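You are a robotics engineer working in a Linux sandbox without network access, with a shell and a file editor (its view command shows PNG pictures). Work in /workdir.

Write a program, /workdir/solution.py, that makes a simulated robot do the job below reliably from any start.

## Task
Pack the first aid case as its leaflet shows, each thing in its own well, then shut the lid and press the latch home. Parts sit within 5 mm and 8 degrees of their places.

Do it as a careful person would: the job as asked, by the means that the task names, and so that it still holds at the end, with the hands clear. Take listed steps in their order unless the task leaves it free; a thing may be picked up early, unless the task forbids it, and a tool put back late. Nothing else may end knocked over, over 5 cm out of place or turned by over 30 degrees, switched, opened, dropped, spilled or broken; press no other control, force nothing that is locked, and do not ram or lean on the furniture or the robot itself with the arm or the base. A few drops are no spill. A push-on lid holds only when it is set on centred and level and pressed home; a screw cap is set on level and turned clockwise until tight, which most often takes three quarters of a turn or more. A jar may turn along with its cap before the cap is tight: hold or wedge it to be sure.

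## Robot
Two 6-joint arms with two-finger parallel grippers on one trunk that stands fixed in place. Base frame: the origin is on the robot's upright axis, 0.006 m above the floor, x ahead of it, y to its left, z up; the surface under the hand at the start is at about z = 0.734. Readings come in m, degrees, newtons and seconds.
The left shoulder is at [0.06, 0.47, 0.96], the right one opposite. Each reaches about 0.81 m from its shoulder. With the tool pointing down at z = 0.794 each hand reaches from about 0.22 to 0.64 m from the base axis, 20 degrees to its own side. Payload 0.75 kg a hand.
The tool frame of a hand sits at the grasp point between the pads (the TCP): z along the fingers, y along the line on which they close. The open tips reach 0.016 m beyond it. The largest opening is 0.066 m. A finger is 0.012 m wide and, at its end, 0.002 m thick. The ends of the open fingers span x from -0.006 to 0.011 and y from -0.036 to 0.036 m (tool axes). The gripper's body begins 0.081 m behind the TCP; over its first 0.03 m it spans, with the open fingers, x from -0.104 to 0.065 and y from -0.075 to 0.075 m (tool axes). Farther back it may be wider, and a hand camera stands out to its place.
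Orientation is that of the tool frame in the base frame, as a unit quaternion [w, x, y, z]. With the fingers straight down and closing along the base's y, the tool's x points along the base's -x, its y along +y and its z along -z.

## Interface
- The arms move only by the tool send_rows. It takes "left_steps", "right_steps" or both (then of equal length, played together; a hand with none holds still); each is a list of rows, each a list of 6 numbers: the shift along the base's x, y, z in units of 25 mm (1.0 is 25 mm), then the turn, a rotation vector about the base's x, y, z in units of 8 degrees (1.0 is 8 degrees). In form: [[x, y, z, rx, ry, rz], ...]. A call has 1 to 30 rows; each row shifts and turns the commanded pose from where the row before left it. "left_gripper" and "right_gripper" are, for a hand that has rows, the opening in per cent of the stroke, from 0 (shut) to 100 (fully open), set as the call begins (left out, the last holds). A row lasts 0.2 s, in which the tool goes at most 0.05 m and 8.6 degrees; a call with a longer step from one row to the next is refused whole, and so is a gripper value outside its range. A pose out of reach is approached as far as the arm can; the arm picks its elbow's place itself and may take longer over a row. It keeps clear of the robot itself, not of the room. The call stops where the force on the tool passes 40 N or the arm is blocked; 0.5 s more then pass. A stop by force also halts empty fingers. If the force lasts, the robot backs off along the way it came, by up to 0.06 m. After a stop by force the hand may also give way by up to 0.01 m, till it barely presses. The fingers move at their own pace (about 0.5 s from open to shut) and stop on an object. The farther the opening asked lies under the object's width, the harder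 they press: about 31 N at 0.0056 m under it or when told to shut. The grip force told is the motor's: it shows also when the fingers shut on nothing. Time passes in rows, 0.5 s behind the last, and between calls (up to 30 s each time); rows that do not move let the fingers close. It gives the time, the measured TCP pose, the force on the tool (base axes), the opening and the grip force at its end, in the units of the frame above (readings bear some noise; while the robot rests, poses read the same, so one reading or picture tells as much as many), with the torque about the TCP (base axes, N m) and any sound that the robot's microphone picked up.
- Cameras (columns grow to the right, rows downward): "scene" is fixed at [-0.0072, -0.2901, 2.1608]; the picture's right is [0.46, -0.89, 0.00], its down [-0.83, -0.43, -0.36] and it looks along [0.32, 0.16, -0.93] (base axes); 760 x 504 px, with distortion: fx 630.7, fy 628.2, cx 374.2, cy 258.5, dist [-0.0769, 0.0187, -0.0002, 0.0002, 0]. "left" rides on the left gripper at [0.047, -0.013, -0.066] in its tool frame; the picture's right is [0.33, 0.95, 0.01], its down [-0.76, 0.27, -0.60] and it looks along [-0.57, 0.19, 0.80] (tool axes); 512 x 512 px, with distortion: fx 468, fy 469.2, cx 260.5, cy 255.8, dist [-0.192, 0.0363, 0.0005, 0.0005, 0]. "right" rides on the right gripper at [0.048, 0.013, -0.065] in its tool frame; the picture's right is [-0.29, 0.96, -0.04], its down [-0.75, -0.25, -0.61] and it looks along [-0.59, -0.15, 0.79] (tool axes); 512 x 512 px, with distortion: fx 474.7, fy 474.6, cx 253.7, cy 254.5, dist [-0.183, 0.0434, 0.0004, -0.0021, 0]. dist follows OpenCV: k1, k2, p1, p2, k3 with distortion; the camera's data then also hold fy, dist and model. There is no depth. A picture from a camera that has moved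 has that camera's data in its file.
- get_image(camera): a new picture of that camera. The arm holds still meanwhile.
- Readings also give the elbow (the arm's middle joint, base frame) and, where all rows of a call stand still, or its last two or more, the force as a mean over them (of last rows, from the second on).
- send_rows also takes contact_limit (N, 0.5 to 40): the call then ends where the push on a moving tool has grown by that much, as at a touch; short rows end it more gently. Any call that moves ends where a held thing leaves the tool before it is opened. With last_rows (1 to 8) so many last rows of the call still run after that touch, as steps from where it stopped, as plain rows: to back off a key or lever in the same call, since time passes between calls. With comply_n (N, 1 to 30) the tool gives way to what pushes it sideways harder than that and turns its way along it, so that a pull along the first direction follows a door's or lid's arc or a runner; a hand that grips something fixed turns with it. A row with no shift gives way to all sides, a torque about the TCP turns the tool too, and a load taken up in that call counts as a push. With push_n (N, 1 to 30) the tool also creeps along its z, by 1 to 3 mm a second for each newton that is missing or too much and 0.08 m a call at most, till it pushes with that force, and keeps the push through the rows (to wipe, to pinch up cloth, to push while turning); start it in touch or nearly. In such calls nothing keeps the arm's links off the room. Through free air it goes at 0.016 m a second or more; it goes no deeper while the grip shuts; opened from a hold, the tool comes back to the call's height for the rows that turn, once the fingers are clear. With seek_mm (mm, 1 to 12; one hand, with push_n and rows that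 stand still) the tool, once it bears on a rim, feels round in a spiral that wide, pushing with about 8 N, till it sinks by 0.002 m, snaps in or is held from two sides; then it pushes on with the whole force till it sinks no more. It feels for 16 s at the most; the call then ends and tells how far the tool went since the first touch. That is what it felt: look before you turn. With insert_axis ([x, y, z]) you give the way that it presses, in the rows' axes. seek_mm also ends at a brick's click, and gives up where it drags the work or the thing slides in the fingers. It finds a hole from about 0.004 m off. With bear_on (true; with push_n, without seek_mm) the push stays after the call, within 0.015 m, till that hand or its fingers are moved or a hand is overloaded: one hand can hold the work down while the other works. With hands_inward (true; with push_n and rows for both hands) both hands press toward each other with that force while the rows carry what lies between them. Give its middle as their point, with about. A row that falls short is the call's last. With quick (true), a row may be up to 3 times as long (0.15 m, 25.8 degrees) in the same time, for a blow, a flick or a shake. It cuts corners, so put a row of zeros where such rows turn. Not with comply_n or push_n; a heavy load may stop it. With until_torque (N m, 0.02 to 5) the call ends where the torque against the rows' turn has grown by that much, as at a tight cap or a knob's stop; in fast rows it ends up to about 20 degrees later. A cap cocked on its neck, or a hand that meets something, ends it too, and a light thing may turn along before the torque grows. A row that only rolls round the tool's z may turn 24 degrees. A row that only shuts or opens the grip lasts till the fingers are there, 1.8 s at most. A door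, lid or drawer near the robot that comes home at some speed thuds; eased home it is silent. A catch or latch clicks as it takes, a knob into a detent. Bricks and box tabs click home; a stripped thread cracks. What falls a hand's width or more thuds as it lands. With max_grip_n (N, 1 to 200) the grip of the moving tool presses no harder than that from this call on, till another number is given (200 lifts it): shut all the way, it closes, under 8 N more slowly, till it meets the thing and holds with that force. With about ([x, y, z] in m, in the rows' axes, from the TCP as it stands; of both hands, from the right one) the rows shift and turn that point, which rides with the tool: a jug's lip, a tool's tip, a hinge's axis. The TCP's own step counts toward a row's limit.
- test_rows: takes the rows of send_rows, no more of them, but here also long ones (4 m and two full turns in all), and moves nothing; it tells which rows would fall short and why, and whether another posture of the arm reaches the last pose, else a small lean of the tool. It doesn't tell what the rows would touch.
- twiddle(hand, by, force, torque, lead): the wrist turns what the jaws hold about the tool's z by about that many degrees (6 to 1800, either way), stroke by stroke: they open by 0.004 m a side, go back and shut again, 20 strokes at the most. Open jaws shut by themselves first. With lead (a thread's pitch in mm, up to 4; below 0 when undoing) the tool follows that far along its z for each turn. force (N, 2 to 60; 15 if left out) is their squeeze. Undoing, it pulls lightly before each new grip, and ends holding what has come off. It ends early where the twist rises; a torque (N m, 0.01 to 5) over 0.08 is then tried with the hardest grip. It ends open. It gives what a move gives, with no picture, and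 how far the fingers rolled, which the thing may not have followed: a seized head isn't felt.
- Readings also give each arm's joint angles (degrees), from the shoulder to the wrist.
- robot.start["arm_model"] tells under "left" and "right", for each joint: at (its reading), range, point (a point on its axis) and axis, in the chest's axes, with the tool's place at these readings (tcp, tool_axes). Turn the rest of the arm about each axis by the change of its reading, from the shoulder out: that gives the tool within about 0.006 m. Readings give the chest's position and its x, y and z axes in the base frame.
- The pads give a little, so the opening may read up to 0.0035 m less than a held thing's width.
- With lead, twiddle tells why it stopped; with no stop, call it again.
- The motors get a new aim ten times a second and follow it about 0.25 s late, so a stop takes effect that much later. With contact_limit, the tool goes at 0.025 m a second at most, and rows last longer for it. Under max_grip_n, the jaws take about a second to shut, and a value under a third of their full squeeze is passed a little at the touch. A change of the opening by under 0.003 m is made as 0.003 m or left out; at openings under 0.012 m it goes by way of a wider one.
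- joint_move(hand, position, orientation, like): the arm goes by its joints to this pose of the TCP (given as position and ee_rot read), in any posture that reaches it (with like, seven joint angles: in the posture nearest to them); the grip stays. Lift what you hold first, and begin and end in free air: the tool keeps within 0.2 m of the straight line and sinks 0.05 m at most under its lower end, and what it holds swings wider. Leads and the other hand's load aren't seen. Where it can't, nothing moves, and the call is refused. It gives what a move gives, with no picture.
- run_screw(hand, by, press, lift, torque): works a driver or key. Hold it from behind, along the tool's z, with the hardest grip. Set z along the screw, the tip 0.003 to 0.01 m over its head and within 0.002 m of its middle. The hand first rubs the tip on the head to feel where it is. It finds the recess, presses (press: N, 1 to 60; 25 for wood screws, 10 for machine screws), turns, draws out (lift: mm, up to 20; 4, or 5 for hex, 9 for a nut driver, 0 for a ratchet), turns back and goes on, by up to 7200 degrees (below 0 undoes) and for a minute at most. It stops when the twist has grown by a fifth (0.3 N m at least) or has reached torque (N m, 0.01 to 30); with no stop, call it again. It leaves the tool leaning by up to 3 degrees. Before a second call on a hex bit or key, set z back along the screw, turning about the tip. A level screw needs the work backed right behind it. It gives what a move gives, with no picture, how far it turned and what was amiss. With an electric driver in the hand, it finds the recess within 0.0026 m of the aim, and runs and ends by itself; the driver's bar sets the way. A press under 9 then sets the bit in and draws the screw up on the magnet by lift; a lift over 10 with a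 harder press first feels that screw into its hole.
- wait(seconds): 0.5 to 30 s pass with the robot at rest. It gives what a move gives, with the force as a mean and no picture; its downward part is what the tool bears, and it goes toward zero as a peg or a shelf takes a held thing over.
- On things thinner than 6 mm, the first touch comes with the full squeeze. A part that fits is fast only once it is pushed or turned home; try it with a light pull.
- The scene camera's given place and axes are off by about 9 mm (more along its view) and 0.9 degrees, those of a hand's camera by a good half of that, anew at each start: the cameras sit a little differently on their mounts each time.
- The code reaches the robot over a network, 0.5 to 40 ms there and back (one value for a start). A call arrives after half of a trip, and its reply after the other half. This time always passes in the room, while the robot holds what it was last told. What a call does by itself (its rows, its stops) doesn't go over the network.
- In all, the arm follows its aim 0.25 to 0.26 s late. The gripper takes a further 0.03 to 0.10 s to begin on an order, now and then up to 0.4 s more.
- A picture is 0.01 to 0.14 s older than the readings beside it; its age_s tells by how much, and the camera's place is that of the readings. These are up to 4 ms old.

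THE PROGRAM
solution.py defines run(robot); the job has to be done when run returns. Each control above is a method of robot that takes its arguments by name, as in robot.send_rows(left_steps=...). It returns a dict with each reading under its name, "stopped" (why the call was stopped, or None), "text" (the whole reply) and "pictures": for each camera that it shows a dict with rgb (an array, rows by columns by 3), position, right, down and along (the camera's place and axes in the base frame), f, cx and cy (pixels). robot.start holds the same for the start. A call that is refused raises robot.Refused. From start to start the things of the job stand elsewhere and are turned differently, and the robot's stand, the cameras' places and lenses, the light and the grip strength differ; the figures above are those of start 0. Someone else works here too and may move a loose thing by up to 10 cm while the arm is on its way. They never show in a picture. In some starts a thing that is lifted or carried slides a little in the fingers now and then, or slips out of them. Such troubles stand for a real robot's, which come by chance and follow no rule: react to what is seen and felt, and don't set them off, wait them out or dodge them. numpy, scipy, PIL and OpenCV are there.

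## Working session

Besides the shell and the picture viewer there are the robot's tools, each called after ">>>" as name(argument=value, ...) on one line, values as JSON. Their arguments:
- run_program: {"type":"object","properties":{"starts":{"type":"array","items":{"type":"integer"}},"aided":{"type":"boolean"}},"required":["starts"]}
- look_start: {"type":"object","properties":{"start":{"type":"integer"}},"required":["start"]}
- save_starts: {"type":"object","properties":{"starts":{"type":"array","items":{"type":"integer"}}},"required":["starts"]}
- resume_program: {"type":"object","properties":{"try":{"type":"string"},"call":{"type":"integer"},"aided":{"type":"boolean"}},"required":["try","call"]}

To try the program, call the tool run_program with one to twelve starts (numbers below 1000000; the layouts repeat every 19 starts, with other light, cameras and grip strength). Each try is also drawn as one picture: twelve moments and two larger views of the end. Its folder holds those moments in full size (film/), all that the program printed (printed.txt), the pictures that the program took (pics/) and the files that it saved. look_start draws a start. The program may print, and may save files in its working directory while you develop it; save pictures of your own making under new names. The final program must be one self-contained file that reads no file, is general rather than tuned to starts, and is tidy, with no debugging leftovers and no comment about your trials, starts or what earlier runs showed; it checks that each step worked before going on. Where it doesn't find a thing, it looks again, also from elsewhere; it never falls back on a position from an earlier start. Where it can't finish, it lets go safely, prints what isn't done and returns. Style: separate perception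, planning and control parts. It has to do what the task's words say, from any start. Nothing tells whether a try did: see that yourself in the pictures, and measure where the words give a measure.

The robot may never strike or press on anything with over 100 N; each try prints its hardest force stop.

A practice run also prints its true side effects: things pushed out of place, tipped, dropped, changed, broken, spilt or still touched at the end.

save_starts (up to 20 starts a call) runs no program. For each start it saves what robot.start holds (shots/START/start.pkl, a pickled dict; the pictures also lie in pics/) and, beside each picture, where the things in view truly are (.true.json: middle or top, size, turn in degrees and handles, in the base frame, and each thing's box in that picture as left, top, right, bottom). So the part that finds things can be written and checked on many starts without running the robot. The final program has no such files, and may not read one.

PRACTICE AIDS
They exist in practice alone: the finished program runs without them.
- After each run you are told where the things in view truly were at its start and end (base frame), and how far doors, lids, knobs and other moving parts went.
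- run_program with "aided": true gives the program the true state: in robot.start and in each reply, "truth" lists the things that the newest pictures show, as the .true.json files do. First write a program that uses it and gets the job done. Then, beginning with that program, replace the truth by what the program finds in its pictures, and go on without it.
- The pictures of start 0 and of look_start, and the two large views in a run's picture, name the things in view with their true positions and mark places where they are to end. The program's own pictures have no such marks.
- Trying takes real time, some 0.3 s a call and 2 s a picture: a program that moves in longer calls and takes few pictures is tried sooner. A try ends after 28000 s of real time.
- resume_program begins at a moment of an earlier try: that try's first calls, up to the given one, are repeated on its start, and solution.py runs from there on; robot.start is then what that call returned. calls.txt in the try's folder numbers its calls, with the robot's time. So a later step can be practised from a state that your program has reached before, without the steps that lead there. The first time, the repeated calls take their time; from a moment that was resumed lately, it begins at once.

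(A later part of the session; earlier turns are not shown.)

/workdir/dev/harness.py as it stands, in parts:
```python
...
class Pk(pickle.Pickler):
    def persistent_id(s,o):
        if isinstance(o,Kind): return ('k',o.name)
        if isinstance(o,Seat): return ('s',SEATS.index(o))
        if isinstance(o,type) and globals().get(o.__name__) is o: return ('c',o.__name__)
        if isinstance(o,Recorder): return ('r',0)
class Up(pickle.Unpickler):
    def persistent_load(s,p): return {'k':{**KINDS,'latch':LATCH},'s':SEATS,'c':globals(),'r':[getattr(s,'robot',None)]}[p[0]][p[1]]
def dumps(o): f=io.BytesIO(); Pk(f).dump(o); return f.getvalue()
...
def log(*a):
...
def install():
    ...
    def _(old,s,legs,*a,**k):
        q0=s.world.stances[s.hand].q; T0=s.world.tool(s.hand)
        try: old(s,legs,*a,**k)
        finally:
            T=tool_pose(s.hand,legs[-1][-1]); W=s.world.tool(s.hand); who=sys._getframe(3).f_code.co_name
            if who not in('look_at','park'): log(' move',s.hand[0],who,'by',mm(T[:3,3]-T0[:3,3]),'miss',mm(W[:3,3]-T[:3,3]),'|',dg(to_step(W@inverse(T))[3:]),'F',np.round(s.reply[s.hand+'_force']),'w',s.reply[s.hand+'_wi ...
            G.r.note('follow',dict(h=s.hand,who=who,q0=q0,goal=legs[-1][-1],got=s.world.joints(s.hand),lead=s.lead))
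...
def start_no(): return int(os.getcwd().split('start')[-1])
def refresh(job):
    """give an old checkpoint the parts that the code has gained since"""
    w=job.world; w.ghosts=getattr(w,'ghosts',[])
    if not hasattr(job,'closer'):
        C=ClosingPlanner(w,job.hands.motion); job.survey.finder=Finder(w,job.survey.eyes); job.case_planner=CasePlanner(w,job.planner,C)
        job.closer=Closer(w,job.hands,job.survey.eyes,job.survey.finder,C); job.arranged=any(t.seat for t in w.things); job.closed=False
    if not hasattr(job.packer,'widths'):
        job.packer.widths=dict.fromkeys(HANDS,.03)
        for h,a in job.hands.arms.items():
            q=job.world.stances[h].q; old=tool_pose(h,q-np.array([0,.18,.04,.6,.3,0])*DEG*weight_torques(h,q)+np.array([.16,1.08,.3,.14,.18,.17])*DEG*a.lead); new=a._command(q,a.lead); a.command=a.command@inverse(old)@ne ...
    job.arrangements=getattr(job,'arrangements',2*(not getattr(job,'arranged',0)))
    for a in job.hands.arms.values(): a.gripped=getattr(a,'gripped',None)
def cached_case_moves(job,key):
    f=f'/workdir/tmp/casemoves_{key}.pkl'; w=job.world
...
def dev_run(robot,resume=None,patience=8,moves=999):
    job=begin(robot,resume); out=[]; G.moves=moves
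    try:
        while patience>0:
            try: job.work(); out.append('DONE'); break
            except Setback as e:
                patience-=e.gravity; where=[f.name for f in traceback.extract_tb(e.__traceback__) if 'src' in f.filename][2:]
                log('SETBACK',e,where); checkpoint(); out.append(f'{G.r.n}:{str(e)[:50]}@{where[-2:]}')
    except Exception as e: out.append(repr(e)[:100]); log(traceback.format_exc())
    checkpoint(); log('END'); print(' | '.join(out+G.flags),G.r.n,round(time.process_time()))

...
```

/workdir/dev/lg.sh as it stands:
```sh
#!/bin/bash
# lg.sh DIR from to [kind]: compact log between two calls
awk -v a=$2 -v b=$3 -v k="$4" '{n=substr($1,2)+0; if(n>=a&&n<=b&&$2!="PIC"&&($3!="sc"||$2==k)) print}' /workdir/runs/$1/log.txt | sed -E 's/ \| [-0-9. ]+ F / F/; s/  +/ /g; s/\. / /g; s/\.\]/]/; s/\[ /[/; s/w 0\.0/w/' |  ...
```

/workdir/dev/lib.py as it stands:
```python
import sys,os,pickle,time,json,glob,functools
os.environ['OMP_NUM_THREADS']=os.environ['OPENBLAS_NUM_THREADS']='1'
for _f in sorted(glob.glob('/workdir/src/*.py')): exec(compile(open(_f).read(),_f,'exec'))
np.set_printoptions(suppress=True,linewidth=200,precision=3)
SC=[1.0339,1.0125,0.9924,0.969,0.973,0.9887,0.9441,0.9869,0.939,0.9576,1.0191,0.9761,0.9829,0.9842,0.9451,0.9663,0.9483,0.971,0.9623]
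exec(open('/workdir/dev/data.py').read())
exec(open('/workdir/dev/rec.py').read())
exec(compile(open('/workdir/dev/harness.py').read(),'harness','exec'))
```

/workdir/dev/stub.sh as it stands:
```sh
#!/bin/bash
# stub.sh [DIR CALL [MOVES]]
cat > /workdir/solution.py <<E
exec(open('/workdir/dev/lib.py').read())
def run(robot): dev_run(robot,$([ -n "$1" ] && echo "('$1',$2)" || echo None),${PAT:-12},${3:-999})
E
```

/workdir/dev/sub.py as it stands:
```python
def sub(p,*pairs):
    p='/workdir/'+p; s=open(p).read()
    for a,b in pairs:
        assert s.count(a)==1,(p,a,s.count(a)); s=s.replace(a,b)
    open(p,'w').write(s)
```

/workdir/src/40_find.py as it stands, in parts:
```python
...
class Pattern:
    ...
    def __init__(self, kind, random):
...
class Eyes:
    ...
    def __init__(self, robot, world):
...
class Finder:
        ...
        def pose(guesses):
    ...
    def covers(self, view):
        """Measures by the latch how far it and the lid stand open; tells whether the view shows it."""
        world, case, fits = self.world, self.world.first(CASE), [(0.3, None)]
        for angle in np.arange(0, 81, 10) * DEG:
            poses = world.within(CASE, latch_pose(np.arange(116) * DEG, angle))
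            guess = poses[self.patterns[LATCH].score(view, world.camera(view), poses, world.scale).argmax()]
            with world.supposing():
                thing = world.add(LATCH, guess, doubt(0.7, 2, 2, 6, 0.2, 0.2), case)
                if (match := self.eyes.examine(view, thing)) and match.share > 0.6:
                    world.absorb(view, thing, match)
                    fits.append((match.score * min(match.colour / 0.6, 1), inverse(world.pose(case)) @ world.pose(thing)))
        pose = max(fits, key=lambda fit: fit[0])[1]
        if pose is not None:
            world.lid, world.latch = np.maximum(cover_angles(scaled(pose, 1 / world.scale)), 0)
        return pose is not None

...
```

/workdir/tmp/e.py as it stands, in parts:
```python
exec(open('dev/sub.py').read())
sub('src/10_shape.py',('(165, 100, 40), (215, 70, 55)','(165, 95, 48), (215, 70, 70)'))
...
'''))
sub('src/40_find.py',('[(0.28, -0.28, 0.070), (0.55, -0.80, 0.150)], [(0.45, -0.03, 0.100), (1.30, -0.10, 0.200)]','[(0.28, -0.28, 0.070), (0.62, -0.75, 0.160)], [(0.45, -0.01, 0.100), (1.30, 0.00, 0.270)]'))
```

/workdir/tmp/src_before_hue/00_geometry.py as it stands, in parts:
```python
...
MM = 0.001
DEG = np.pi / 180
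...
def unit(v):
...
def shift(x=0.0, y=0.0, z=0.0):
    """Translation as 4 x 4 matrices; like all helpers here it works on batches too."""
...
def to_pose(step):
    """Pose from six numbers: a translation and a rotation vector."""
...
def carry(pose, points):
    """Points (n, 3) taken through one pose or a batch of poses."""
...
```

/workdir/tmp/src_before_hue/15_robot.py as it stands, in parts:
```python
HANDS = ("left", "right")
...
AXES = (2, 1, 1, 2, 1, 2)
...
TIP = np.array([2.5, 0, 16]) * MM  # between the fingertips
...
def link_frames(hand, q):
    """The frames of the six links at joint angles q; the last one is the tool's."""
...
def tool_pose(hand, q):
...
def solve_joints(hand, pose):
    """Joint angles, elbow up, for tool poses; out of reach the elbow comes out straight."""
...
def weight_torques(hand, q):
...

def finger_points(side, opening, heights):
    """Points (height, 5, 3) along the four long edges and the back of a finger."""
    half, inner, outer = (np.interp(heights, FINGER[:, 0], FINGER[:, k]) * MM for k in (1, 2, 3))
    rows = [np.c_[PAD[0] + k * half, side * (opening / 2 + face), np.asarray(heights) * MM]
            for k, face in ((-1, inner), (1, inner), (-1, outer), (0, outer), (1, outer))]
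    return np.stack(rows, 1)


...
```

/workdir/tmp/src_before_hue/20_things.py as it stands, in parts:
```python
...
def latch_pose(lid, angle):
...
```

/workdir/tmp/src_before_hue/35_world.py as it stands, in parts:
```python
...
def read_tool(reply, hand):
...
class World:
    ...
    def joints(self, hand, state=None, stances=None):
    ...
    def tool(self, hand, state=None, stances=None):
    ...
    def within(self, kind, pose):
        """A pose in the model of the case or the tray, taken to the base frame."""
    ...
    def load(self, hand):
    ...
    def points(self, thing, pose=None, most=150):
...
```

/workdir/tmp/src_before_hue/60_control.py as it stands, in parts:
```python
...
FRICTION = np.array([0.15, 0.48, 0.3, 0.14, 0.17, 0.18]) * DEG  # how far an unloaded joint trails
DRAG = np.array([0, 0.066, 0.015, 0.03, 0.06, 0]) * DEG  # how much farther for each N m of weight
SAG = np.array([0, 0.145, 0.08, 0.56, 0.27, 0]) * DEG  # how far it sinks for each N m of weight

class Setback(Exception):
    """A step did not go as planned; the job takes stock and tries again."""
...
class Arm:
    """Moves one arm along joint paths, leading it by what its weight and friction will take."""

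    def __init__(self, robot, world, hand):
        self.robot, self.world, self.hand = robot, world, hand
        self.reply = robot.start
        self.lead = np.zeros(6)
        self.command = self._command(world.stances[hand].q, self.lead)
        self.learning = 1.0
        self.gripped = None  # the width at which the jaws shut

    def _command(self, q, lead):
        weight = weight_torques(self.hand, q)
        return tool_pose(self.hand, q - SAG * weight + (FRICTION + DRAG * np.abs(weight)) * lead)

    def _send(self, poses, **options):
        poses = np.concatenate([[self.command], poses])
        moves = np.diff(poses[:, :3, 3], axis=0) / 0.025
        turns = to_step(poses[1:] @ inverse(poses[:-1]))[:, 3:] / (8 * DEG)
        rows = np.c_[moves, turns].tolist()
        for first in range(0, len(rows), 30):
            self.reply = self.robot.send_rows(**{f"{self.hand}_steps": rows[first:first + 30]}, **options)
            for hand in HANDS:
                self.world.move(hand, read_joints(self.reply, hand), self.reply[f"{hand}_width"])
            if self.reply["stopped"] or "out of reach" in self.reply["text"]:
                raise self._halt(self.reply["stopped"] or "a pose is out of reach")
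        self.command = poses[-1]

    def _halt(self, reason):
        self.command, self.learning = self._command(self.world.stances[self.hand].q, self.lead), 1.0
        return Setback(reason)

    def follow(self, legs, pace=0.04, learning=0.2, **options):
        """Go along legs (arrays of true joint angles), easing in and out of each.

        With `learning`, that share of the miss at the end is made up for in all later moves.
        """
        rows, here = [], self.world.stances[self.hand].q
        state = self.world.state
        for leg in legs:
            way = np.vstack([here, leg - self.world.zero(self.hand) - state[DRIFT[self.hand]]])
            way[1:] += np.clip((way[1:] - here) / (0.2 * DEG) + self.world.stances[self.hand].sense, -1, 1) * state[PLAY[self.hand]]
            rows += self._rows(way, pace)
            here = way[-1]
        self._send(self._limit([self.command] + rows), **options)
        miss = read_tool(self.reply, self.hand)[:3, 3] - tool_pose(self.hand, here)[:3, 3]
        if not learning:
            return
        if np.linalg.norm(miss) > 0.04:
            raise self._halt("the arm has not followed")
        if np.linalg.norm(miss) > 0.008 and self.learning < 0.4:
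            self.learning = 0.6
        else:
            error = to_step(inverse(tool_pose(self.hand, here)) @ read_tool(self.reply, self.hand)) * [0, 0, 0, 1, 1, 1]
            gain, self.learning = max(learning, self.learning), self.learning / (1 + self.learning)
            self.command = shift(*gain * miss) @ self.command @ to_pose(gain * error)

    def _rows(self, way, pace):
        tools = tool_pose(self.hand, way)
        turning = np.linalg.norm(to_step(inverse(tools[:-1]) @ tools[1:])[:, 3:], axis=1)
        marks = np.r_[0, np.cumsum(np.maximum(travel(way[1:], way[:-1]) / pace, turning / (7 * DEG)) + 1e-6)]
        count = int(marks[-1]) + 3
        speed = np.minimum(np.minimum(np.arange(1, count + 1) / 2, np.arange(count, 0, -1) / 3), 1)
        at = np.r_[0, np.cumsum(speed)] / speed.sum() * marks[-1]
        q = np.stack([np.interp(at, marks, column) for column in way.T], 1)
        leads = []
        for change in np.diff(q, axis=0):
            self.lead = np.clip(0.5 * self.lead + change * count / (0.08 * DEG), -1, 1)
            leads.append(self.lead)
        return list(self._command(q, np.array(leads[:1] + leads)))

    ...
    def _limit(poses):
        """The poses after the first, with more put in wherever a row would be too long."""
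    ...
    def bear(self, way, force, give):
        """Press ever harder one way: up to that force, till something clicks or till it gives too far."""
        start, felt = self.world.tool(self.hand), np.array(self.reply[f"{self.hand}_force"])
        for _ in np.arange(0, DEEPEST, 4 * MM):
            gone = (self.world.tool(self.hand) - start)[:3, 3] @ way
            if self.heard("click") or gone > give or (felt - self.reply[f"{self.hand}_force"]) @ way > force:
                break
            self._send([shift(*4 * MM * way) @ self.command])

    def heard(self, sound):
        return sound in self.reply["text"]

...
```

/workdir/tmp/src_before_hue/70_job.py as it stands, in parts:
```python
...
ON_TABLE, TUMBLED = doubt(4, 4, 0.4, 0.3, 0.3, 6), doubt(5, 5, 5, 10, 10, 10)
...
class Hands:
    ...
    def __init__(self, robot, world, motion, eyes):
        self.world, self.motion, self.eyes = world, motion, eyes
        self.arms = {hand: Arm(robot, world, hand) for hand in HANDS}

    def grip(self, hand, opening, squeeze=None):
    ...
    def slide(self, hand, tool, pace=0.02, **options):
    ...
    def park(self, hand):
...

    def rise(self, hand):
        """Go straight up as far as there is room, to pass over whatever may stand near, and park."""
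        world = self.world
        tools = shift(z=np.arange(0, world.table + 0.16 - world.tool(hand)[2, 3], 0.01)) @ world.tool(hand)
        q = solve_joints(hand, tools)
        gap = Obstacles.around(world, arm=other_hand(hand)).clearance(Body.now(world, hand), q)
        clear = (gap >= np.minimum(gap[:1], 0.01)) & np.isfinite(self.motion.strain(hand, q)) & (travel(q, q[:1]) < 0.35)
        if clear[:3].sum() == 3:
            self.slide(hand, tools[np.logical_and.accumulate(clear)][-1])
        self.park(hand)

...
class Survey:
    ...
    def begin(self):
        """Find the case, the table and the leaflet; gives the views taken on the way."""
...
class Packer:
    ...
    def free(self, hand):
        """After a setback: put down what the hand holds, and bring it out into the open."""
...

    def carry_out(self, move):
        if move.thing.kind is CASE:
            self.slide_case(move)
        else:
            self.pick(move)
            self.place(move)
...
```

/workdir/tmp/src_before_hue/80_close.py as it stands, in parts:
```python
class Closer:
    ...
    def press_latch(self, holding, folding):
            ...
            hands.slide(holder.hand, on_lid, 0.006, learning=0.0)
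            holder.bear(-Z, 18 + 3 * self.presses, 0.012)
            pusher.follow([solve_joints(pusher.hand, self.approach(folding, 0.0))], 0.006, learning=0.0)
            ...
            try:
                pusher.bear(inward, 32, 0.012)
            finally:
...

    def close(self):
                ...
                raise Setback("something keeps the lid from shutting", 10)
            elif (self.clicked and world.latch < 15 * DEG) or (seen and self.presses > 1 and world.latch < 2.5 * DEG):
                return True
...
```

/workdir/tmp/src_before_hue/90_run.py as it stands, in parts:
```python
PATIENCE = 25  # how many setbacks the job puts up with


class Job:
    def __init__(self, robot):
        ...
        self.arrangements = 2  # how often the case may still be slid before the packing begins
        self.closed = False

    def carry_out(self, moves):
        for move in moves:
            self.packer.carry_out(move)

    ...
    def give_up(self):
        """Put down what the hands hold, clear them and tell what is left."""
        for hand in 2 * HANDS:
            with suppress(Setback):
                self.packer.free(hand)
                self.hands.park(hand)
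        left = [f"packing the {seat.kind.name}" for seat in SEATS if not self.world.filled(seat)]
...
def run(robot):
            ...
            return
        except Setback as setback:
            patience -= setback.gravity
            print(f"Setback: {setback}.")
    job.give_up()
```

```bash
cd /workdir && cp -r src tmp/src_before_bear && cat > tmp/e1.py <<'E'
exec(open('dev/sub.py').read())
sub('src/15_robot.py',('''def finger_points(''','''def push_torques(hand, q, force):
    """What the joints must give for the fingertips to push with a force."""
    frames = link_frames(hand, q)
    return (np.cross(carry(frames[5], TIP[None]) - frames[:, :3, 3], force) * frames[range(6), :3, AXES]).sum(1)


def finger_points('''))
sub('src/60_control.py',
('''SAG = np.array([0, 0.145, 0.08, 0.56, 0.27, 0]) * DEG  # how far it sinks for each N m of weight''',
 '''SAG = np.array([0.33, 0.145, 0.08, 0.56, 0.27, 0]) * DEG  # how far it yields for each N m'''),
('''    def __init__(self, robot, world, hand):
        self.robot, self.world, self.hand = robot, world, hand
        self.reply = robot.start
        self.lead = np.zeros(6)
        self.command = self._command(world.stances[hand].q, self.lead)
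        self.learning = 1.0
        self.gripped = None  # the width at which the jaws shut

    def _command(self, q, lead):
        weight = weight_torques(self.hand, q)
        return tool_pose(self.hand, q - SAG * weight + (FRICTION + DRAG * np.abs(weight)) * lead)
''','''    def __init__(self, robot, world, hand, arms):
        self.robot, self.world, self.hand, self.arms = robot, world, hand, arms
        self.reply = robot.start
        self.gripped = None  # the width at which the jaws shut
        self._restart(np.zeros(6))

    def _command(self, q, lead, sag=SAG):
        weight = weight_torques(self.hand, q)
        return tool_pose(self.hand, q - sag * weight + (FRICTION + DRAG * np.abs(weight)) * lead)

    def _restart(self, lead, sag=SAG):
        """Reckon anew, from where the arm stands, which pose the robot is aiming at."""
        self.lead, self.learning = lead, 1.0
        self.command = self._command(self.world.stances[self.hand].q, lead, sag)
'''),
('''            if self.reply["stopped"] or "out of reach" in self.reply["text"]:
                raise self._halt(self.reply["stopped"] or "a pose is out of reach")
        self.command = poses[-1]

    def _halt(self, reason):
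        self.command, self.learning = self._command(self.world.stances[self.hand].q, self.lead), 1.0
        return Setback(reason)
''','''            if self.reply["stopped"]:
                for arm in self.arms.values():
                    arm._restart(np.zeros(6), 0.7 * SAG)
                raise Setback(self.reply["stopped"])
            if "out of reach" in self.reply["text"]:
                raise self._halt("a pose is out of reach")
        self.command = poses[-1]

    def _halt(self, reason):
        self._restart(self.lead)
        return Setback(reason)
'''),
('''        """Press ever harder one way: up to that force, till something clicks or till it gives too far."""
        start, felt = self.world.tool(self.hand), np.array(self.reply[f"{self.hand}_force"])
        for _ in np.arange(0, DEEPEST, 4 * MM):
            gone = (self.world.tool(self.hand) - start)[:3, 3] @ way
            if self.heard("click") or gone > give or (felt - self.reply[f"{self.hand}_force"]) @ way > force:
                break
            self._send([shift(*4 * MM * way) @ self.command])
''','''        """Press ever harder one way: up to that force, till something clicks or till it gives too far."""
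        hand, start = self.hand, self.world.tool(self.hand)
        for wanted in np.minimum(np.arange(9, force + 10, 3), force):
            if self.heard("click") or np.linalg.norm((self.world.tool(hand) - start)[:3] @ np.r_[TIP, 1]) > give:
                break
            q, lack = solve_joints(hand, self.command), wanted * way + self.reply[f"{hand}_force"]
            self._send(self._limit([self.command, tool_pose(hand, q + SAG * push_torques(hand, q, 0.6 * lack))]))
'''))
sub('src/70_job.py',
('''        self.arms = {hand: Arm(robot, world, hand) for hand in HANDS}
''','''        self.arms = {}
        for hand in HANDS:
            self.arms[hand] = Arm(robot, world, hand, self.arms)
'''),
('''    def rise(self, hand):
''','''    def rise(self, hand, height=0.16):
'''),
('world.table + 0.16 - world.tool','world.table + height - world.tool'),
('''        for hand in HANDS:
            self.hands.slide(hand, shift(z=max(1.15 - world.tool(hand)[2, 3], 0.01)) @ world.tool(hand))
        for hand in HANDS:
            self.hands.park(hand)
''','''        for hand in HANDS:
            self.hands.rise(hand, 0.42)
'''))
sub('src/80_close.py',
('holder.bear(-Z, 18 + 3 * self.presses, 0.012)','holder.bear(-Z, min(26 + 3 * self.presses, 33), 0.015)'),
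('pusher.bear(inward, 32, 0.012)','pusher.bear(inward, 34, 0.015)'),
('seen and self.presses > 1 and world.latch < 2.5 * DEG','seen and self.presses > 1 and world.lid + world.latch < 2.5 * DEG'))
sub('src/40_find.py',
('[(0.3, None)]','[(0.42, None)]'),
('''        for angle in np.arange(0, 81, 10) * DEG:
            poses = world.within(CASE, latch_pose(np.arange(116) * DEG, angle))
''','''        for lids, angle in itertools.product((np.arange(116) * DEG, np.array([world.lid])), np.arange(0, 81, 10) * DEG):
            poses = world.within(CASE, latch_pose(lids, angle))
'''))
sub('dev/harness.py',('''a.gripped=getattr(a,'gripped',None)
''','''a.gripped=getattr(a,'gripped',None); a.arms=job.hands.arms
'''),("    job=begin(robot,resume); out","    if isinstance(resume,list): resume=[r for r in resume if r[0].endswith('start%d'%start_no())][0]\n    job=begin(robot,resume); out"))
E
python3 tmp/e1.py; timeout 500 python3 dev/t_covers.py | tr '|' '\n' | grep -E "BAD| 0 [0-9]|236" ; ls runs/045_start226/ck runs/045_start236/ck runs/044_start208/ck runs/043_start203/ck | tr '\n' ' '
```

```text
 043 203 606 1 1 1.6/-0.0 63.1/69.8 s0.64 BAD 
 043 204 689 1 1 113.9/110.0 60.6/70.1 s0.86 BAD 
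 044 206 724 1 1 1.9/-0.0 56.6/69.9 s0.64 BAD 
 044 213 735 1 1 1.5/-0.0 60.4/68.7 s0.68 BAD 
 045 236 536 1 1 110.5/110.0 69.0/70.0 s0.65  
 045 236 549 1 1 0.8/-0.0 68.4/69.9 s0.80  
 045 236 582 1 1 0.4/-0.0 0.0/-0.0 s0.57  
 045 236 619 1 1 0.2/-0.0 0.0/-0.0 s0.85  
 045 244 645 1 1 1.4/-0.0 59.3/69.9 s0.63 BAD 
runs/043_start203/ck: 119.pkl 143.pkl 159.pkl 186.pkl 217.pkl 246.pkl 274.pkl 321.pkl 363.pkl 407.pkl 439.pkl 467.pkl 501.pkl 537.pkl 564.pkl 632.pkl 73.pkl 96.pkl  runs/044_start208/ck: 113.pkl 139.pkl 165.pkl 194.pkl 241.pkl 284.pkl 323.pkl 353.pkl 392.pkl 422.pkl 462.pkl 486.pkl 562.pkl 70.pkl 86.pkl  runs/045_start226/ck: 114.pkl 138.pkl 162.pkl 183.pkl 2.pkl 208.pkl 226.pkl 255.pkl 286.pkl 316.pkl 347.pkl 390.pkl 435.pkl 481.pkl 509.pkl 520.pkl 521.pkl 530.pkl 559.pkl 587.pkl 616.pkl 639.pkl 67.pkl 703.pkl 771.pkl 774.pkl 814.pkl 91.pkl  runs/045_start236/ck: 118.pkl 143.pkl 169.pkl 193.pkl 223.pkl 266.pkl 309.pkl 348.pkl 376.pkl 404.pkl 435.pkl 475.pkl 504.pkl 614.pkl 615.pkl 620.pkl 69.pkl 85.pkl 
```

```bash
cd /workdir && cat > dev/stubs.sh <<'F'
#!/bin/bash
# stubs.sh DIR:CALL ...
L=""; for a in "$@"; do L="$L('${a%:*}',${a#*:}),"; done
cat > /workdir/solution.py <<E
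exec(open('/workdir/dev/lib.py').read())
def run(robot): dev_run(robot,[$L],${PAT:-12},${MOVES:-999})
E
F
chmod +x dev/stubs.sh; dev/stubs.sh 045_start226:639 045_start236:504 044_start208:486 043_start203:564; cat solution.py
```

```text
exec(open('/workdir/dev/lib.py').read())
def run(robot): dev_run(robot,[('045_start226',639),('045_start236',504),('044_start208',486),('043_start203',564),],12,999)
```

>>> resume_program(try="045_start226", call=639, aided=true)

```text
start 226: the program ran to its end; ended at 1688 s after 110 calls; force stops 1, the hardest at 40 N; side effects: none; picture: runs/046_start226/film.png
truly, at the start (base frame, m): first aid case middle [0.594, -0.108, 0.782], turned 79.0 degrees; white dressing carton middle [0.414, -0.571, 0.753], turned -86.0 degrees; purple lozenge carton middle [0.383, 0.096, 0.759], turned -96.0 degrees; yellow plaster carton middle [0.596, 0.107, 0.773], turned 174.0 degrees; small saline bottle middle [0.428, 0.307, 0.792], turned 21.0 degrees; small antiseptic bottle middle [0.441, 0.247, 0.792], turned -160.0 degrees; red balm pot middle [0.305, -0.231, 0.757], turned 71.0 degrees; long crepe bandage middle [0.519, 0.361, 0.749]; long crepe bandage middle [0.461, 0.147, 0.749]; long crepe bandage middle [0.641, 0.299, 0.749]; lift out tray middle [0.344, -0.391, 0.749], turned -144.0 degrees; short crepe bandage middle [0.326, -0.067, 0.747]; plaster tape reel middle [0.427, -0.272, 0.748], turned -171.0 degrees; plaster tape reel middle [0.36, 0.37, 0.748], turned -74.0 degrees; green latch middle [0.446, -0.079, 0.996], turned to 70.0 degrees (shut 0.0, open 80.0); case lid middle [0.459, -0.081, 0.899], turned to 110.0 degrees (shut 0.0, open 110.0)
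truly, at the end (base frame, m): first aid case middle [0.39, 0.031, 0.782], turned 78.0 degrees; white dressing carton middle [0.375, -0.055, 0.758], turned -102.0 degrees; purple lozenge carton middle [0.354, 0.003, 0.765], turned -101.0 degrees; yellow plaster carton middle [0.405, 0.084, 0.778], turned 77.0 degrees; small saline bottle middle [0.378, 0.137, 0.798], turned 150.0 degrees; small antiseptic bottle middle [0.45, 0.12, 0.798], turned 82.0 degrees; long crepe bandage middle [0.396, 0.045, 0.788]; long crepe bandage middle [0.445, 0.037, 0.788]; long crepe bandage middle [0.348, 0.057, 0.788]; lift out tray middle [0.38, -0.036, 0.811], turned 78.0 degrees; short crepe bandage middle [0.388, 0.005, 0.813]; plaster tape reel middle [0.341, -0.046, 0.815], turned -140.0 degrees; plaster tape reel middle [0.411, -0.063, 0.815], turned 12.0 degrees
truly, parts that move: green latch turns from 0 (shut) to 80 (open) degrees: 70 at the start, -0 to 70.1 on the way, -0 at the end; case lid turns from 0 (shut) to 110 (open) degrees: 110 at the start, -0 to 110 on the way, -0 at the end; green case handle turns from 0 (shut) to 90 (open) degrees: 0 at the start, 0 to 0.1 on the way, -0 at the end
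706:stopped in row 1 (right hand): the force on the to@['bear', '_send'] | DONE 749 20
```

```bash
cd /workdir && cat > tmp/t1.py <<'E'
exec(open('/workdir/dev/lib.py').read())
d=sys.argv[1]
f=open(f'/workdir/runs/{d}/rec.pkl','rb'); n=-1; last=False
def line(n,h,kw,o): print(n,h[0],(np.sum(kw[h+'_steps'],0)*[25,25,25,8,8,8]).round(1),'tip',(carry(read_tool(o,h),TIP[None])[0]*1000).round(1),np.round(o[h+'_force']),'CLICK' if 'click' in o['text'] else '','STOP'*bool(o['stopped']))
while True:
    try: nm,kw,o=pickle.load(f)
    except EOFError: break
    if nm=='note': continue
    n+=1
    if nm=='send_rows':
        h='left' if 'left_steps' in kw else 'right'
        b=len(kw[h+'_steps'])==1 and len(kw)==1
        if b and not last: line(*prev)
        if b: line(n,h,kw,o)
        last=b; prev=(n,h,kw,o)
E
python3 tmp/t1.py 046_start226 | sed -E 's/  +/ /g'
```

```text
42 l [ -1.8 -0.5 -14.5 -0.2 0.2 0.4] tip [421.8 19.9 871.7] [ 3. -4. 5.] 
43 l [-0.5 -0.7 -1.7 0. 0.1 -0.1] tip [422.2 19.6 871.1] [ 7. -9. 12.] 
44 l [ 1.2 -1.7 1.8 -0.5 -0.4 0. ] tip [422.2 19.6 871.1] [-4. 5. 9.] 
45 l [-1.1 1.8 -4.9 0.6 0.5 0. ] tip [422.3 19.4 871.1] [ 4. -4. 12.] 
46 l [ 0.5 0.6 -3. 0.2 0.1 0.1] tip [422.3 19.5 871.1] [-10. 12. 8.] 
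47 l [ -3. 4.2 -10.8 1.5 1.1 -0. ] tip [422.3 19.5 871. ] [-4. 5. 13.] 
48 l [-1.6 2.7 -7.5 0.9 0.7 0. ] tip [422.2 19.5 870.9] [ 0. -0. 18.] 
49 l [-1.1 0.9 -4.7 0.4 0.3 -0. ] tip [422.2 19.4 870.9] [ 6. -9. 22.] 
50 l [-0.1 -1.9 -0.1 -0.3 -0.2 -0.1] tip [422.2 19.4 870.9] [-1. 3. 20.] 
51 l [ 0.1 2.2 -3.8 0.5 0.3 0.1] tip [422.2 19.4 870.8] [ 1. -2. 23.] 
56 r [-13. 6.8 -4.4 1.1 -2.2 -0.1] tip [489.5 12.2 818.4] [23. 12. -8.] 
57 r [ 3.3 -1.1 -2.7 -0.1 -0.1 -0.7] tip [490.5 12.4 817. ] [15. 8. -6.] 
58 r [-4.6 4.5 -2.6 -0.1 0.1 0.4] tip [489.5 13.5 814.1] [22. 12. -8.] 
59 r [-4.2 4.7 -3.2 -0.1 0.1 0.3] tip [489.2 14.1 814. ] [ 3. -2. -4.] 
60 r [-16. 10.4 -4.6 -0.4 0.5 2. ] tip [488.6 14.7 814.1] [18. -1. -4.] 
61 r [-5.9 3.8 -2.7 -0.2 0.2 0.7] tip [488.5 14.9 814. ] [ 5. -11. -1.] 
62 r [-15.1 8. -3.8 -0.4 0.5 2. ] tip [488.1 15.1 814.1] [26. -1. -4.] 
63 r [-4.2 2.7 -2.1 -0.2 0.1 0.4] tip [488. 15.1 814.1] [ 9. -14. -1.] 
64 r [-16.8 7.8 -4.5 -0.5 0.6 2.2] tip [489.1 14.5 814.9] [-14. -9. 3.] STOP
78 l [ 1.3 1.6 -15.2 0. 0.2 0.3] tip [425.4 16.8 876.6] [ 2. -3. 4.] 
79 l [-0.3 0. -2.2 0.1 0.1 -0. ] tip [425.5 16.7 876.3] [ 4. -3. 8.] 
80 l [ 1.3 1. -1.8 0.1 -0. 0.1] tip [425.8 16.7 876.1] [ 7. -6. 13.] 
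81 l [ 2.6 0.3 0.7 -0.2 -0.3 0.3] tip [425.8 16.8 876.1] [-6. 5. 9.] 
82 l [-3.8 0.9 -7.4 0.9 0.7 -0.4] tip [425.8 16.8 876.1] [-8. 6. 10.] 
83 l [-4.6 1.1 -8.5 1. 0.8 -0.5] tip [425.7 16.8 875.9] [ 5. -3. 16.] 
84 l [ 1.5 1.8 -3.8 0.3 0.1 0.2] tip [425.6 16.9 875.9] [-1. -0. 16.] 
85 l [-2.3 1.1 -6.7 0.7 0.5 -0.2] tip [425.7 17. 875.8] [ 0. 0. 20.] 
86 l [-0.9 1.6 -5.4 0.6 0.3 -0.1] tip [425.7 16.9 875.7] [ 4. -3. 23.] 
87 l [ 0.7 0.8 -2.6 0.2 0. 0.1] tip [425.7 16.9 875.7] [ 2. -2. 25.] 
88 l [-0.1 0.5 -2. 0.2 0.1 0. ] tip [425.7 16.9 875.7] [ 2. -2. 26.] 
94 r [-4.3 5.3 24.5 1.4 -2.3 -0.3] tip [488.3 13. 816.9] [25. 16. -6.] 
95 r [ 3. 0.7 -0.3 0.3 -0.3 -0.7] tip [490.5 14.1 817.1] [10. 5. -6.] 
96 r [-8. 6.2 -4. -0.2 0.3 0.9] tip [488.7 15.8 814.9] [19. 10. -5.] 
97 r [-5. 5.6 -1.4 0.1 0.1 0.4] tip [488.8 16.8 815.1] [17. 6. -6.] 
98 r [-7.9 6.5 -2.8 -0.1 0.3 0.8] tip [488.5 18.4 816.2] [16. 3. -3.] 
99 r [-10.2 7.7 -1.9 -0. 0.3 1.1] tip [488.3 20.4 816.6] [12. -5. -2.] 
100 r [-12.8 7.6 -3.1 -0.3 0.5 1.5] tip [486.7 21.8 813.2] [22. -1. -5.] CLICK 
```

```bash
cd /workdir && cat > tmp/e2.py <<'E'
exec(open('dev/sub.py').read())
s=open('src/60_control.py').read()
a=s.index('        """Press ever harder one way'); b=s.index('    def heard')
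s=s[:a]+'''        """Press ever harder one way: up to that force, till something clicks or till it gives too far.

        The hand rocks a little on its fingertips, so that the elbow's friction doesn't add to the force read.
        """
        hand, tips = self.hand, self.world.tool(self.hand) @ shift(*TIP)
        outward = unit(link_frames(hand, self.world.joints(hand))[4, :3, 3] - SHOULDER[hand])
        step = np.r_[0.15 * MM * way @ tips[:3, :3], 0.2 * DEG * (outward @ way) * np.cross(Z, outward @ tips[:3, :3])]
        for push in np.arange(force, 3, -3)[::-1]:
            gone = (self.world.tool(hand) @ shift(*TIP) - tips)[:3, 3] @ way
            if self.heard("click") or gone > give or np.linalg.norm(self.reply[f"{hand}_force"]) > 35:
                break
            self.follow([solve_joints(hand, tips @ to_pose(push * step) @ shift(*-TIP))[None]], learning=0.0, push=push * way)

'''+s[b:]
open('src/60_control.py','w').write(s)
sub('src/60_control.py',
('''    def _command(self, q, lead, sag=SAG):
        weight = weight_torques(self.hand, q)
        return tool_pose(self.hand, q - sag * weight + (FRICTION + DRAG * np.abs(weight)) * lead)

    def _restart(self, lead, sag=SAG):
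        """Reckon anew, from where the arm stands, which pose the robot is aiming at."""
        self.lead, self.learning = lead, 1.0
        self.command = self._command(self.world.stances[self.hand].q, lead, sag)
''','''    def _command(self, q, lead, torques):
        weight = weight_torques(self.hand, q)
        return tool_pose(self.hand, q + SAG * (torques - weight) + (FRICTION + DRAG * np.abs(weight)) * lead)

    def restart(self, lead, unborne=0.0):
        """Reckon anew, from where the arm stands, which pose the robot is aiming at."""
        q, self.lead, self.learning = self.world.stances[self.hand].q, lead, 1.0
        self.command = self._command(q, lead, unborne * weight_torques(self.hand, q))
'''),
('self._restart(np.zeros(6))','self.restart(np.zeros(6), 0.3)'),
('arm._restart(np.zeros(6), 0.7 * SAG)','arm.restart(np.zeros(6), 0.3)'),
('self._restart(self.lead)','self.restart(self.lead)'),
('learning=0.2, **options):','learning=0.2, push=0 * Z, **options):'),
('self._rows(way, pace)','self._rows(way, pace, push_torques(self.hand, way[-1], push))'),
('def _rows(self, way, pace):','def _rows(self, way, pace, torques):'),
('np.array(leads[:1] + leads)))','np.array(leads[:1] + leads), torques))'))
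sub('src/80_close.py',
('holder.bear(-Z, min(26 + 3 * self.presses, 33), 0.015)','holder.bear(-Z, min(18 + 3 * self.presses, 25), 0.012)'),
('pusher.bear(inward, 34, 0.015)','pusher.bear(inward, 33, 0.012)'))
sub('dev/harness.py',("if who not in('look_at','park'): log(","if sys._getframe(2).f_code.co_name=='bear': who='bear'+'CLICK'*s.heard('click')\n            if who not in('look_at','park'): log("))
E
python3 tmp/e2.py; grep -n "def to_pose" -A8 src/00_geometry.py; grep -h "begin by" runs/04[45]*/log.txt | cut -c1-70 | head -12
```

```text
57:def to_pose(step):
58-    """Pose from six numbers: a translation and a rotation vector."""
59-    step = np.asarray(step, float)
60-    pose = shift(*np.moveaxis(step[..., :3], -1, 0))
61-    rotation = Rotation.from_rotvec(step[..., 3:].reshape(-1, 3).copy()).as_matrix()
62-    pose[..., :3, :3] = rotation.reshape(step.shape[:-1] + (3, 3))
63-    return pose
64-
65-
[3]  move l begin by 0.0 -0.0 76.2 miss 1.5 -0.7 1.6 | 0.0 -0.1 -0.0 F
[4]  move r begin by 0.0 0.0 73.9 miss -0.8 1.0 -0.6 | -0.0 0.0 0.0 F 
[3]  move l begin by -0.0 0.0 78.8 miss -0.6 0.3 2.5 | -0.1 -0.3 -0.0 
[4]  move r begin by -2.6 -3.5 76.8 miss 0.0 -0.1 -3.2 | -0.0 0.1 -0.1
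[3]  move l begin by -0.0 0.0 75.8 miss -0.2 -0.0 0.0 | 0.0 -0.0 0.1 F
[4]  move r begin by 0.0 -0.0 78.1 miss -0.1 0.0 -0.1 | 0.1 -0.1 0.0 F
[3]  move l begin by 0.0 0.0 74.3 miss 0.4 -0.1 0.4 | 0.1 0.1 -0.1 F [
[4]  move r begin by -0.7 -0.9 77.4 miss 0.2 0.4 -4.4 | -0.2 0.0 0.1 F
[3]  move l begin by 0.0 -0.0 76.7 miss 0.2 -0.2 -0.7 | -0.0 0.0 -0.1 
[4]  move r begin by 0.0 0.0 72.6 miss 0.4 0.1 1.1 | 0.1 0.0 0.1 F [-1
[3]  move l begin by 0.0 -0.0 64.3 miss -1.0 1.1 -0.7 | -0.0 -0.0 -0.0
[4]  move r begin by 0.0 0.0 74.7 miss 0.1 -0.5 -0.5 | -0.0 -0.1 0.0 F
```

>>> resume_program(try="045_start226", call=639, aided=true)

```text
start 226: the program ran to its end; ended at 1620 s after 67 calls; force stops 0; side effects: none; picture: runs/047_start226/film.png
truly, at the start (base frame, m): first aid case middle [0.594, -0.108, 0.782], turned 79.0 degrees; white dressing carton middle [0.414, -0.571, 0.753], turned -86.0 degrees; purple lozenge carton middle [0.383, 0.096, 0.759], turned -96.0 degrees; yellow plaster carton middle [0.596, 0.107, 0.773], turned 174.0 degrees; small saline bottle middle [0.428, 0.307, 0.792], turned 21.0 degrees; small antiseptic bottle middle [0.441, 0.247, 0.792], turned -160.0 degrees; red balm pot middle [0.305, -0.231, 0.757], turned 71.0 degrees; long crepe bandage middle [0.519, 0.361, 0.749]; long crepe bandage middle [0.461, 0.147, 0.749]; long crepe bandage middle [0.641, 0.299, 0.749]; lift out tray middle [0.344, -0.391, 0.749], turned -144.0 degrees; short crepe bandage middle [0.326, -0.067, 0.747]; plaster tape reel middle [0.427, -0.272, 0.748], turned -171.0 degrees; plaster tape reel middle [0.36, 0.37, 0.748], turned -74.0 degrees; green latch middle [0.446, -0.079, 0.996], turned to 70.0 degrees (shut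 0.0, open 80.0); case lid middle [0.459, -0.081, 0.899], turned to 110.0 degrees (shut 0.0, open 110.0)
truly, at the end (base frame, m): first aid case middle [0.39, 0.031, 0.782], turned 78.0 degrees; yellow plaster carton middle [0.405, 0.084, 0.778], turned 77.0 degrees; small saline bottle middle [0.378, 0.137, 0.798], turned 150.0 degrees; small antiseptic bottle middle [0.45, 0.12, 0.798], turned 82.0 degrees; long crepe bandage middle [0.396, 0.045, 0.788]; long crepe bandage middle [0.445, 0.037, 0.788]; long crepe bandage middle [0.348, 0.057, 0.788]; lift out tray middle [0.379, -0.035, 0.811], turned 78.0 degrees; short crepe bandage middle [0.388, 0.006, 0.813]; plaster tape reel middle [0.34, -0.045, 0.815], turned -140.0 degrees; plaster tape reel middle [0.41, -0.06, 0.815], turned 9.0 degrees
truly, parts that move: green latch turns from 0 (shut) to 80 (open) degrees: 70 at the start, 0 to 70.1 on the way, -0 at the end; case lid turns from 0 (shut) to 110 (open) degrees: 110 at the start, -0 to 110 on the way, -0 at the end; green case handle turns from 0 (shut) to 90 (open) degrees: 0.1 at the start, 0 to 0.1 on the way, -0 at the end
DONE 706 16
```

```bash
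cd /workdir && dev/lg.sh 047_start226 680 706
```

```text
[681] move l approach by -0.8 0.1 -30.8 miss 0.4 -0.3 1.7 F[3 -2 5] w004 
[682] move l press_latch by -0.5 0.3 -16.3 miss -0.3 0.5 0.7 F[3 -3 5] w004 
[683] move l bear by 0.0 -0.1 -0.9 miss 0.1 0.2 -0.1 F[-12 15 2] w 
[684] move l bear by -0.1 -0.2 -0.4 miss 0.1 0.1 0.2 F[-10 14 5] w 
[685] move l bear by -0.1 -0.2 -0.6 miss 0.2 0.1 0.6 F[-12 14 7] w004 
[686] move l bear by -0.2 -0.1 -1.0 miss 0.3 0.0 1.0 F[-10 14 10] w004 
[687] move l bear by -0.3 -0.0 -1.4 miss 0.3 0.1 1.4 F[-5 5 14] w004 
[688] grip r 0.0 -> 0.0 9.6 
[689] move r approach by 212.8 403.6 -305.7 miss 0.0 -0.8 1.0 F[-20 -14 2] w 
[691] move r approach by -4.0 4.8 -30.7 miss -0.8 0.1 0.5 F[-6 -5 3] w 
[692] move r close by -17.7 3.8 -31.4 miss 0.2 -0.6 -1.0 F[23 14 -9] w 
[693] move r bear by -0.7 0.3 0.0 miss -0.5 0.9 1.1 F[-15 -12 5] w 
[694] move r bear by 0.2 -0.7 -1.1 miss -0.3 0.9 1.1 F[-13 -14 6] w 
[695] move r bear by 0.0 -0.8 -1.1 miss -0.6 1.0 1.2 F[-8 -12 4] w 
[696] move r bear by 0.2 -0.9 -1.1 miss -1.8 1.3 0.3 F[-9 -15 3] w 
[697] move r bearCLICK by 1.5 -1.2 -0.3 miss -1.7 1.4 0.2 F[-5 -16 4] w 
[698] move r press_latch by 11.5 -3.8 -0.3 miss -0.5 -0.5 0.5 F[11 6 -7] w 
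[699] move r withdraw by 10.6 -10.6 26.0 miss -0.1 -0.0 -1.8 F[-1 1 -7] w 
[700] move l press_latch by -0.3 -0.3 15.6 miss 0.0 0.7 -1.1 F[-1 1 -7] w004 
[701] move l withdraw by 0.0 -0.0 20.0 miss -0.3 0.2 -2.0 F[0 2 -7] w004 
[703] grip l 66.0 -> 65.9 0.1 
[706] END
```

```bash
cd /workdir && cat > tmp/e3.py <<'E'
exec(open('dev/sub.py').read())
sub('src/70_job.py',
('''    def carry_out(self, move):
''','''    def abandon(self, hand):
        """The last resort: lower the held thing till it touches something, and let go of it there."""
        world, hands, thing, above = self.world, self.hands, self.world.load(hand), self.world.tool(hand)
        with suppress(Setback):
            hands.slide(hand, shift(z=world.table - world.points(thing)[:, 2].min()) @ above, 0.005, learning=0.0, contact_limit=20)
        hands.grip(hand, self.widths[hand] + 16 * MM)
        world.put(thing, world.pose(thing), TUMBLED)
        hands.slide(hand, above)

    def carry_out(self, move):
'''))
sub('src/90_run.py',
('''PATIENCE = 25  # how many setbacks the job puts up with
''','''PATIENCE, MOST_MOVES = 25, 70  # how many setbacks the job puts up with, and how many moves of things
'''),
('''        self.closed = False

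    def carry_out(self, moves):
        for move in moves:
''','''        self.moves_made, self.closed = 0, False
        self.troubles = (Setback, robot.Refused, ArithmeticError, LookupError, ValueError)

    def carry_out(self, moves):
        for move in moves:
            if self.moves_made == MOST_MOVES:
                raise Setback("the work gets no further", PATIENCE)
            self.moves_made += 1
'''),
('''        for hand in 2 * HANDS:
            with suppress(Setback):
                self.packer.free(hand)
''','''        for attempt, hand in itertools.product(range(4), HANDS):
            with suppress(*self.troubles):
                if attempt > 1 and self.world.load(hand):
                    self.packer.abandon(hand)
                self.packer.free(hand)
'''),
('''        except Setback as setback:
            patience -= setback.gravity
            print(f"Setback: {setback}.")
''','''        except job.troubles as trouble:
            patience -= trouble.gravity if isinstance(trouble, Setback) else 4
            print(f"Setback: {trouble}.")
'''))
E
python3 tmp/e3.py; cat src/*.py > solution.py; python3 -c "import solution"; python3 -m pyflakes solution.py 2>&1 | head; awk 'length>130' solution.py | wc -l; head -30 solution.py
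```

```text
python3.13: No module named pyflakes
19
"""Packs the first aid case as its leaflet shows, shuts the lid and presses the latch home.

The file has five parts: geometry, models of the robot and the things, perception, planning and
control. Lengths are in metres and angles in radians, except in the models' tables (millimetres).
"""
import itertools
from contextlib import contextmanager, suppress
from dataclasses import dataclass, field

import cv2
import numpy as np
from scipy.sparse.csgraph import dijkstra
from scipy.spatial.transform import Rotation

# ==================================================================================================
# Geometry
# ==================================================================================================

MM = 0.001
DEG = np.pi / 180
X, Y, Z = np.eye(3)


def unit(v):
    return v / np.maximum(np.linalg.norm(v, axis=-1, keepdims=True), 1e-12)


def wrap(angle, period=2 * np.pi):
    return (angle + period / 2) % period - period / 2
```

```bash
cd /workdir && python3 - <<'E'
exec(open('dev/sub.py').read())
sub('dev/harness.py',("a.arms=job.hands.arms\n","a.arms=job.hands.arms\n    job.moves_made=getattr(job,'moves_made',0)\n"),
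("        if isinstance(o,Recorder): return ('r',0)\n","        if isinstance(o,Recorder): return ('r',0)\n        if isinstance(o,type) and o.__name__=='Refused': return ('c','Setback')\n"))
E
PAT=25 dev/stub.sh; cat solution.py
```

```text
exec(open('/workdir/dev/lib.py').read())
def run(robot): dev_run(robot,None,25,999)
```

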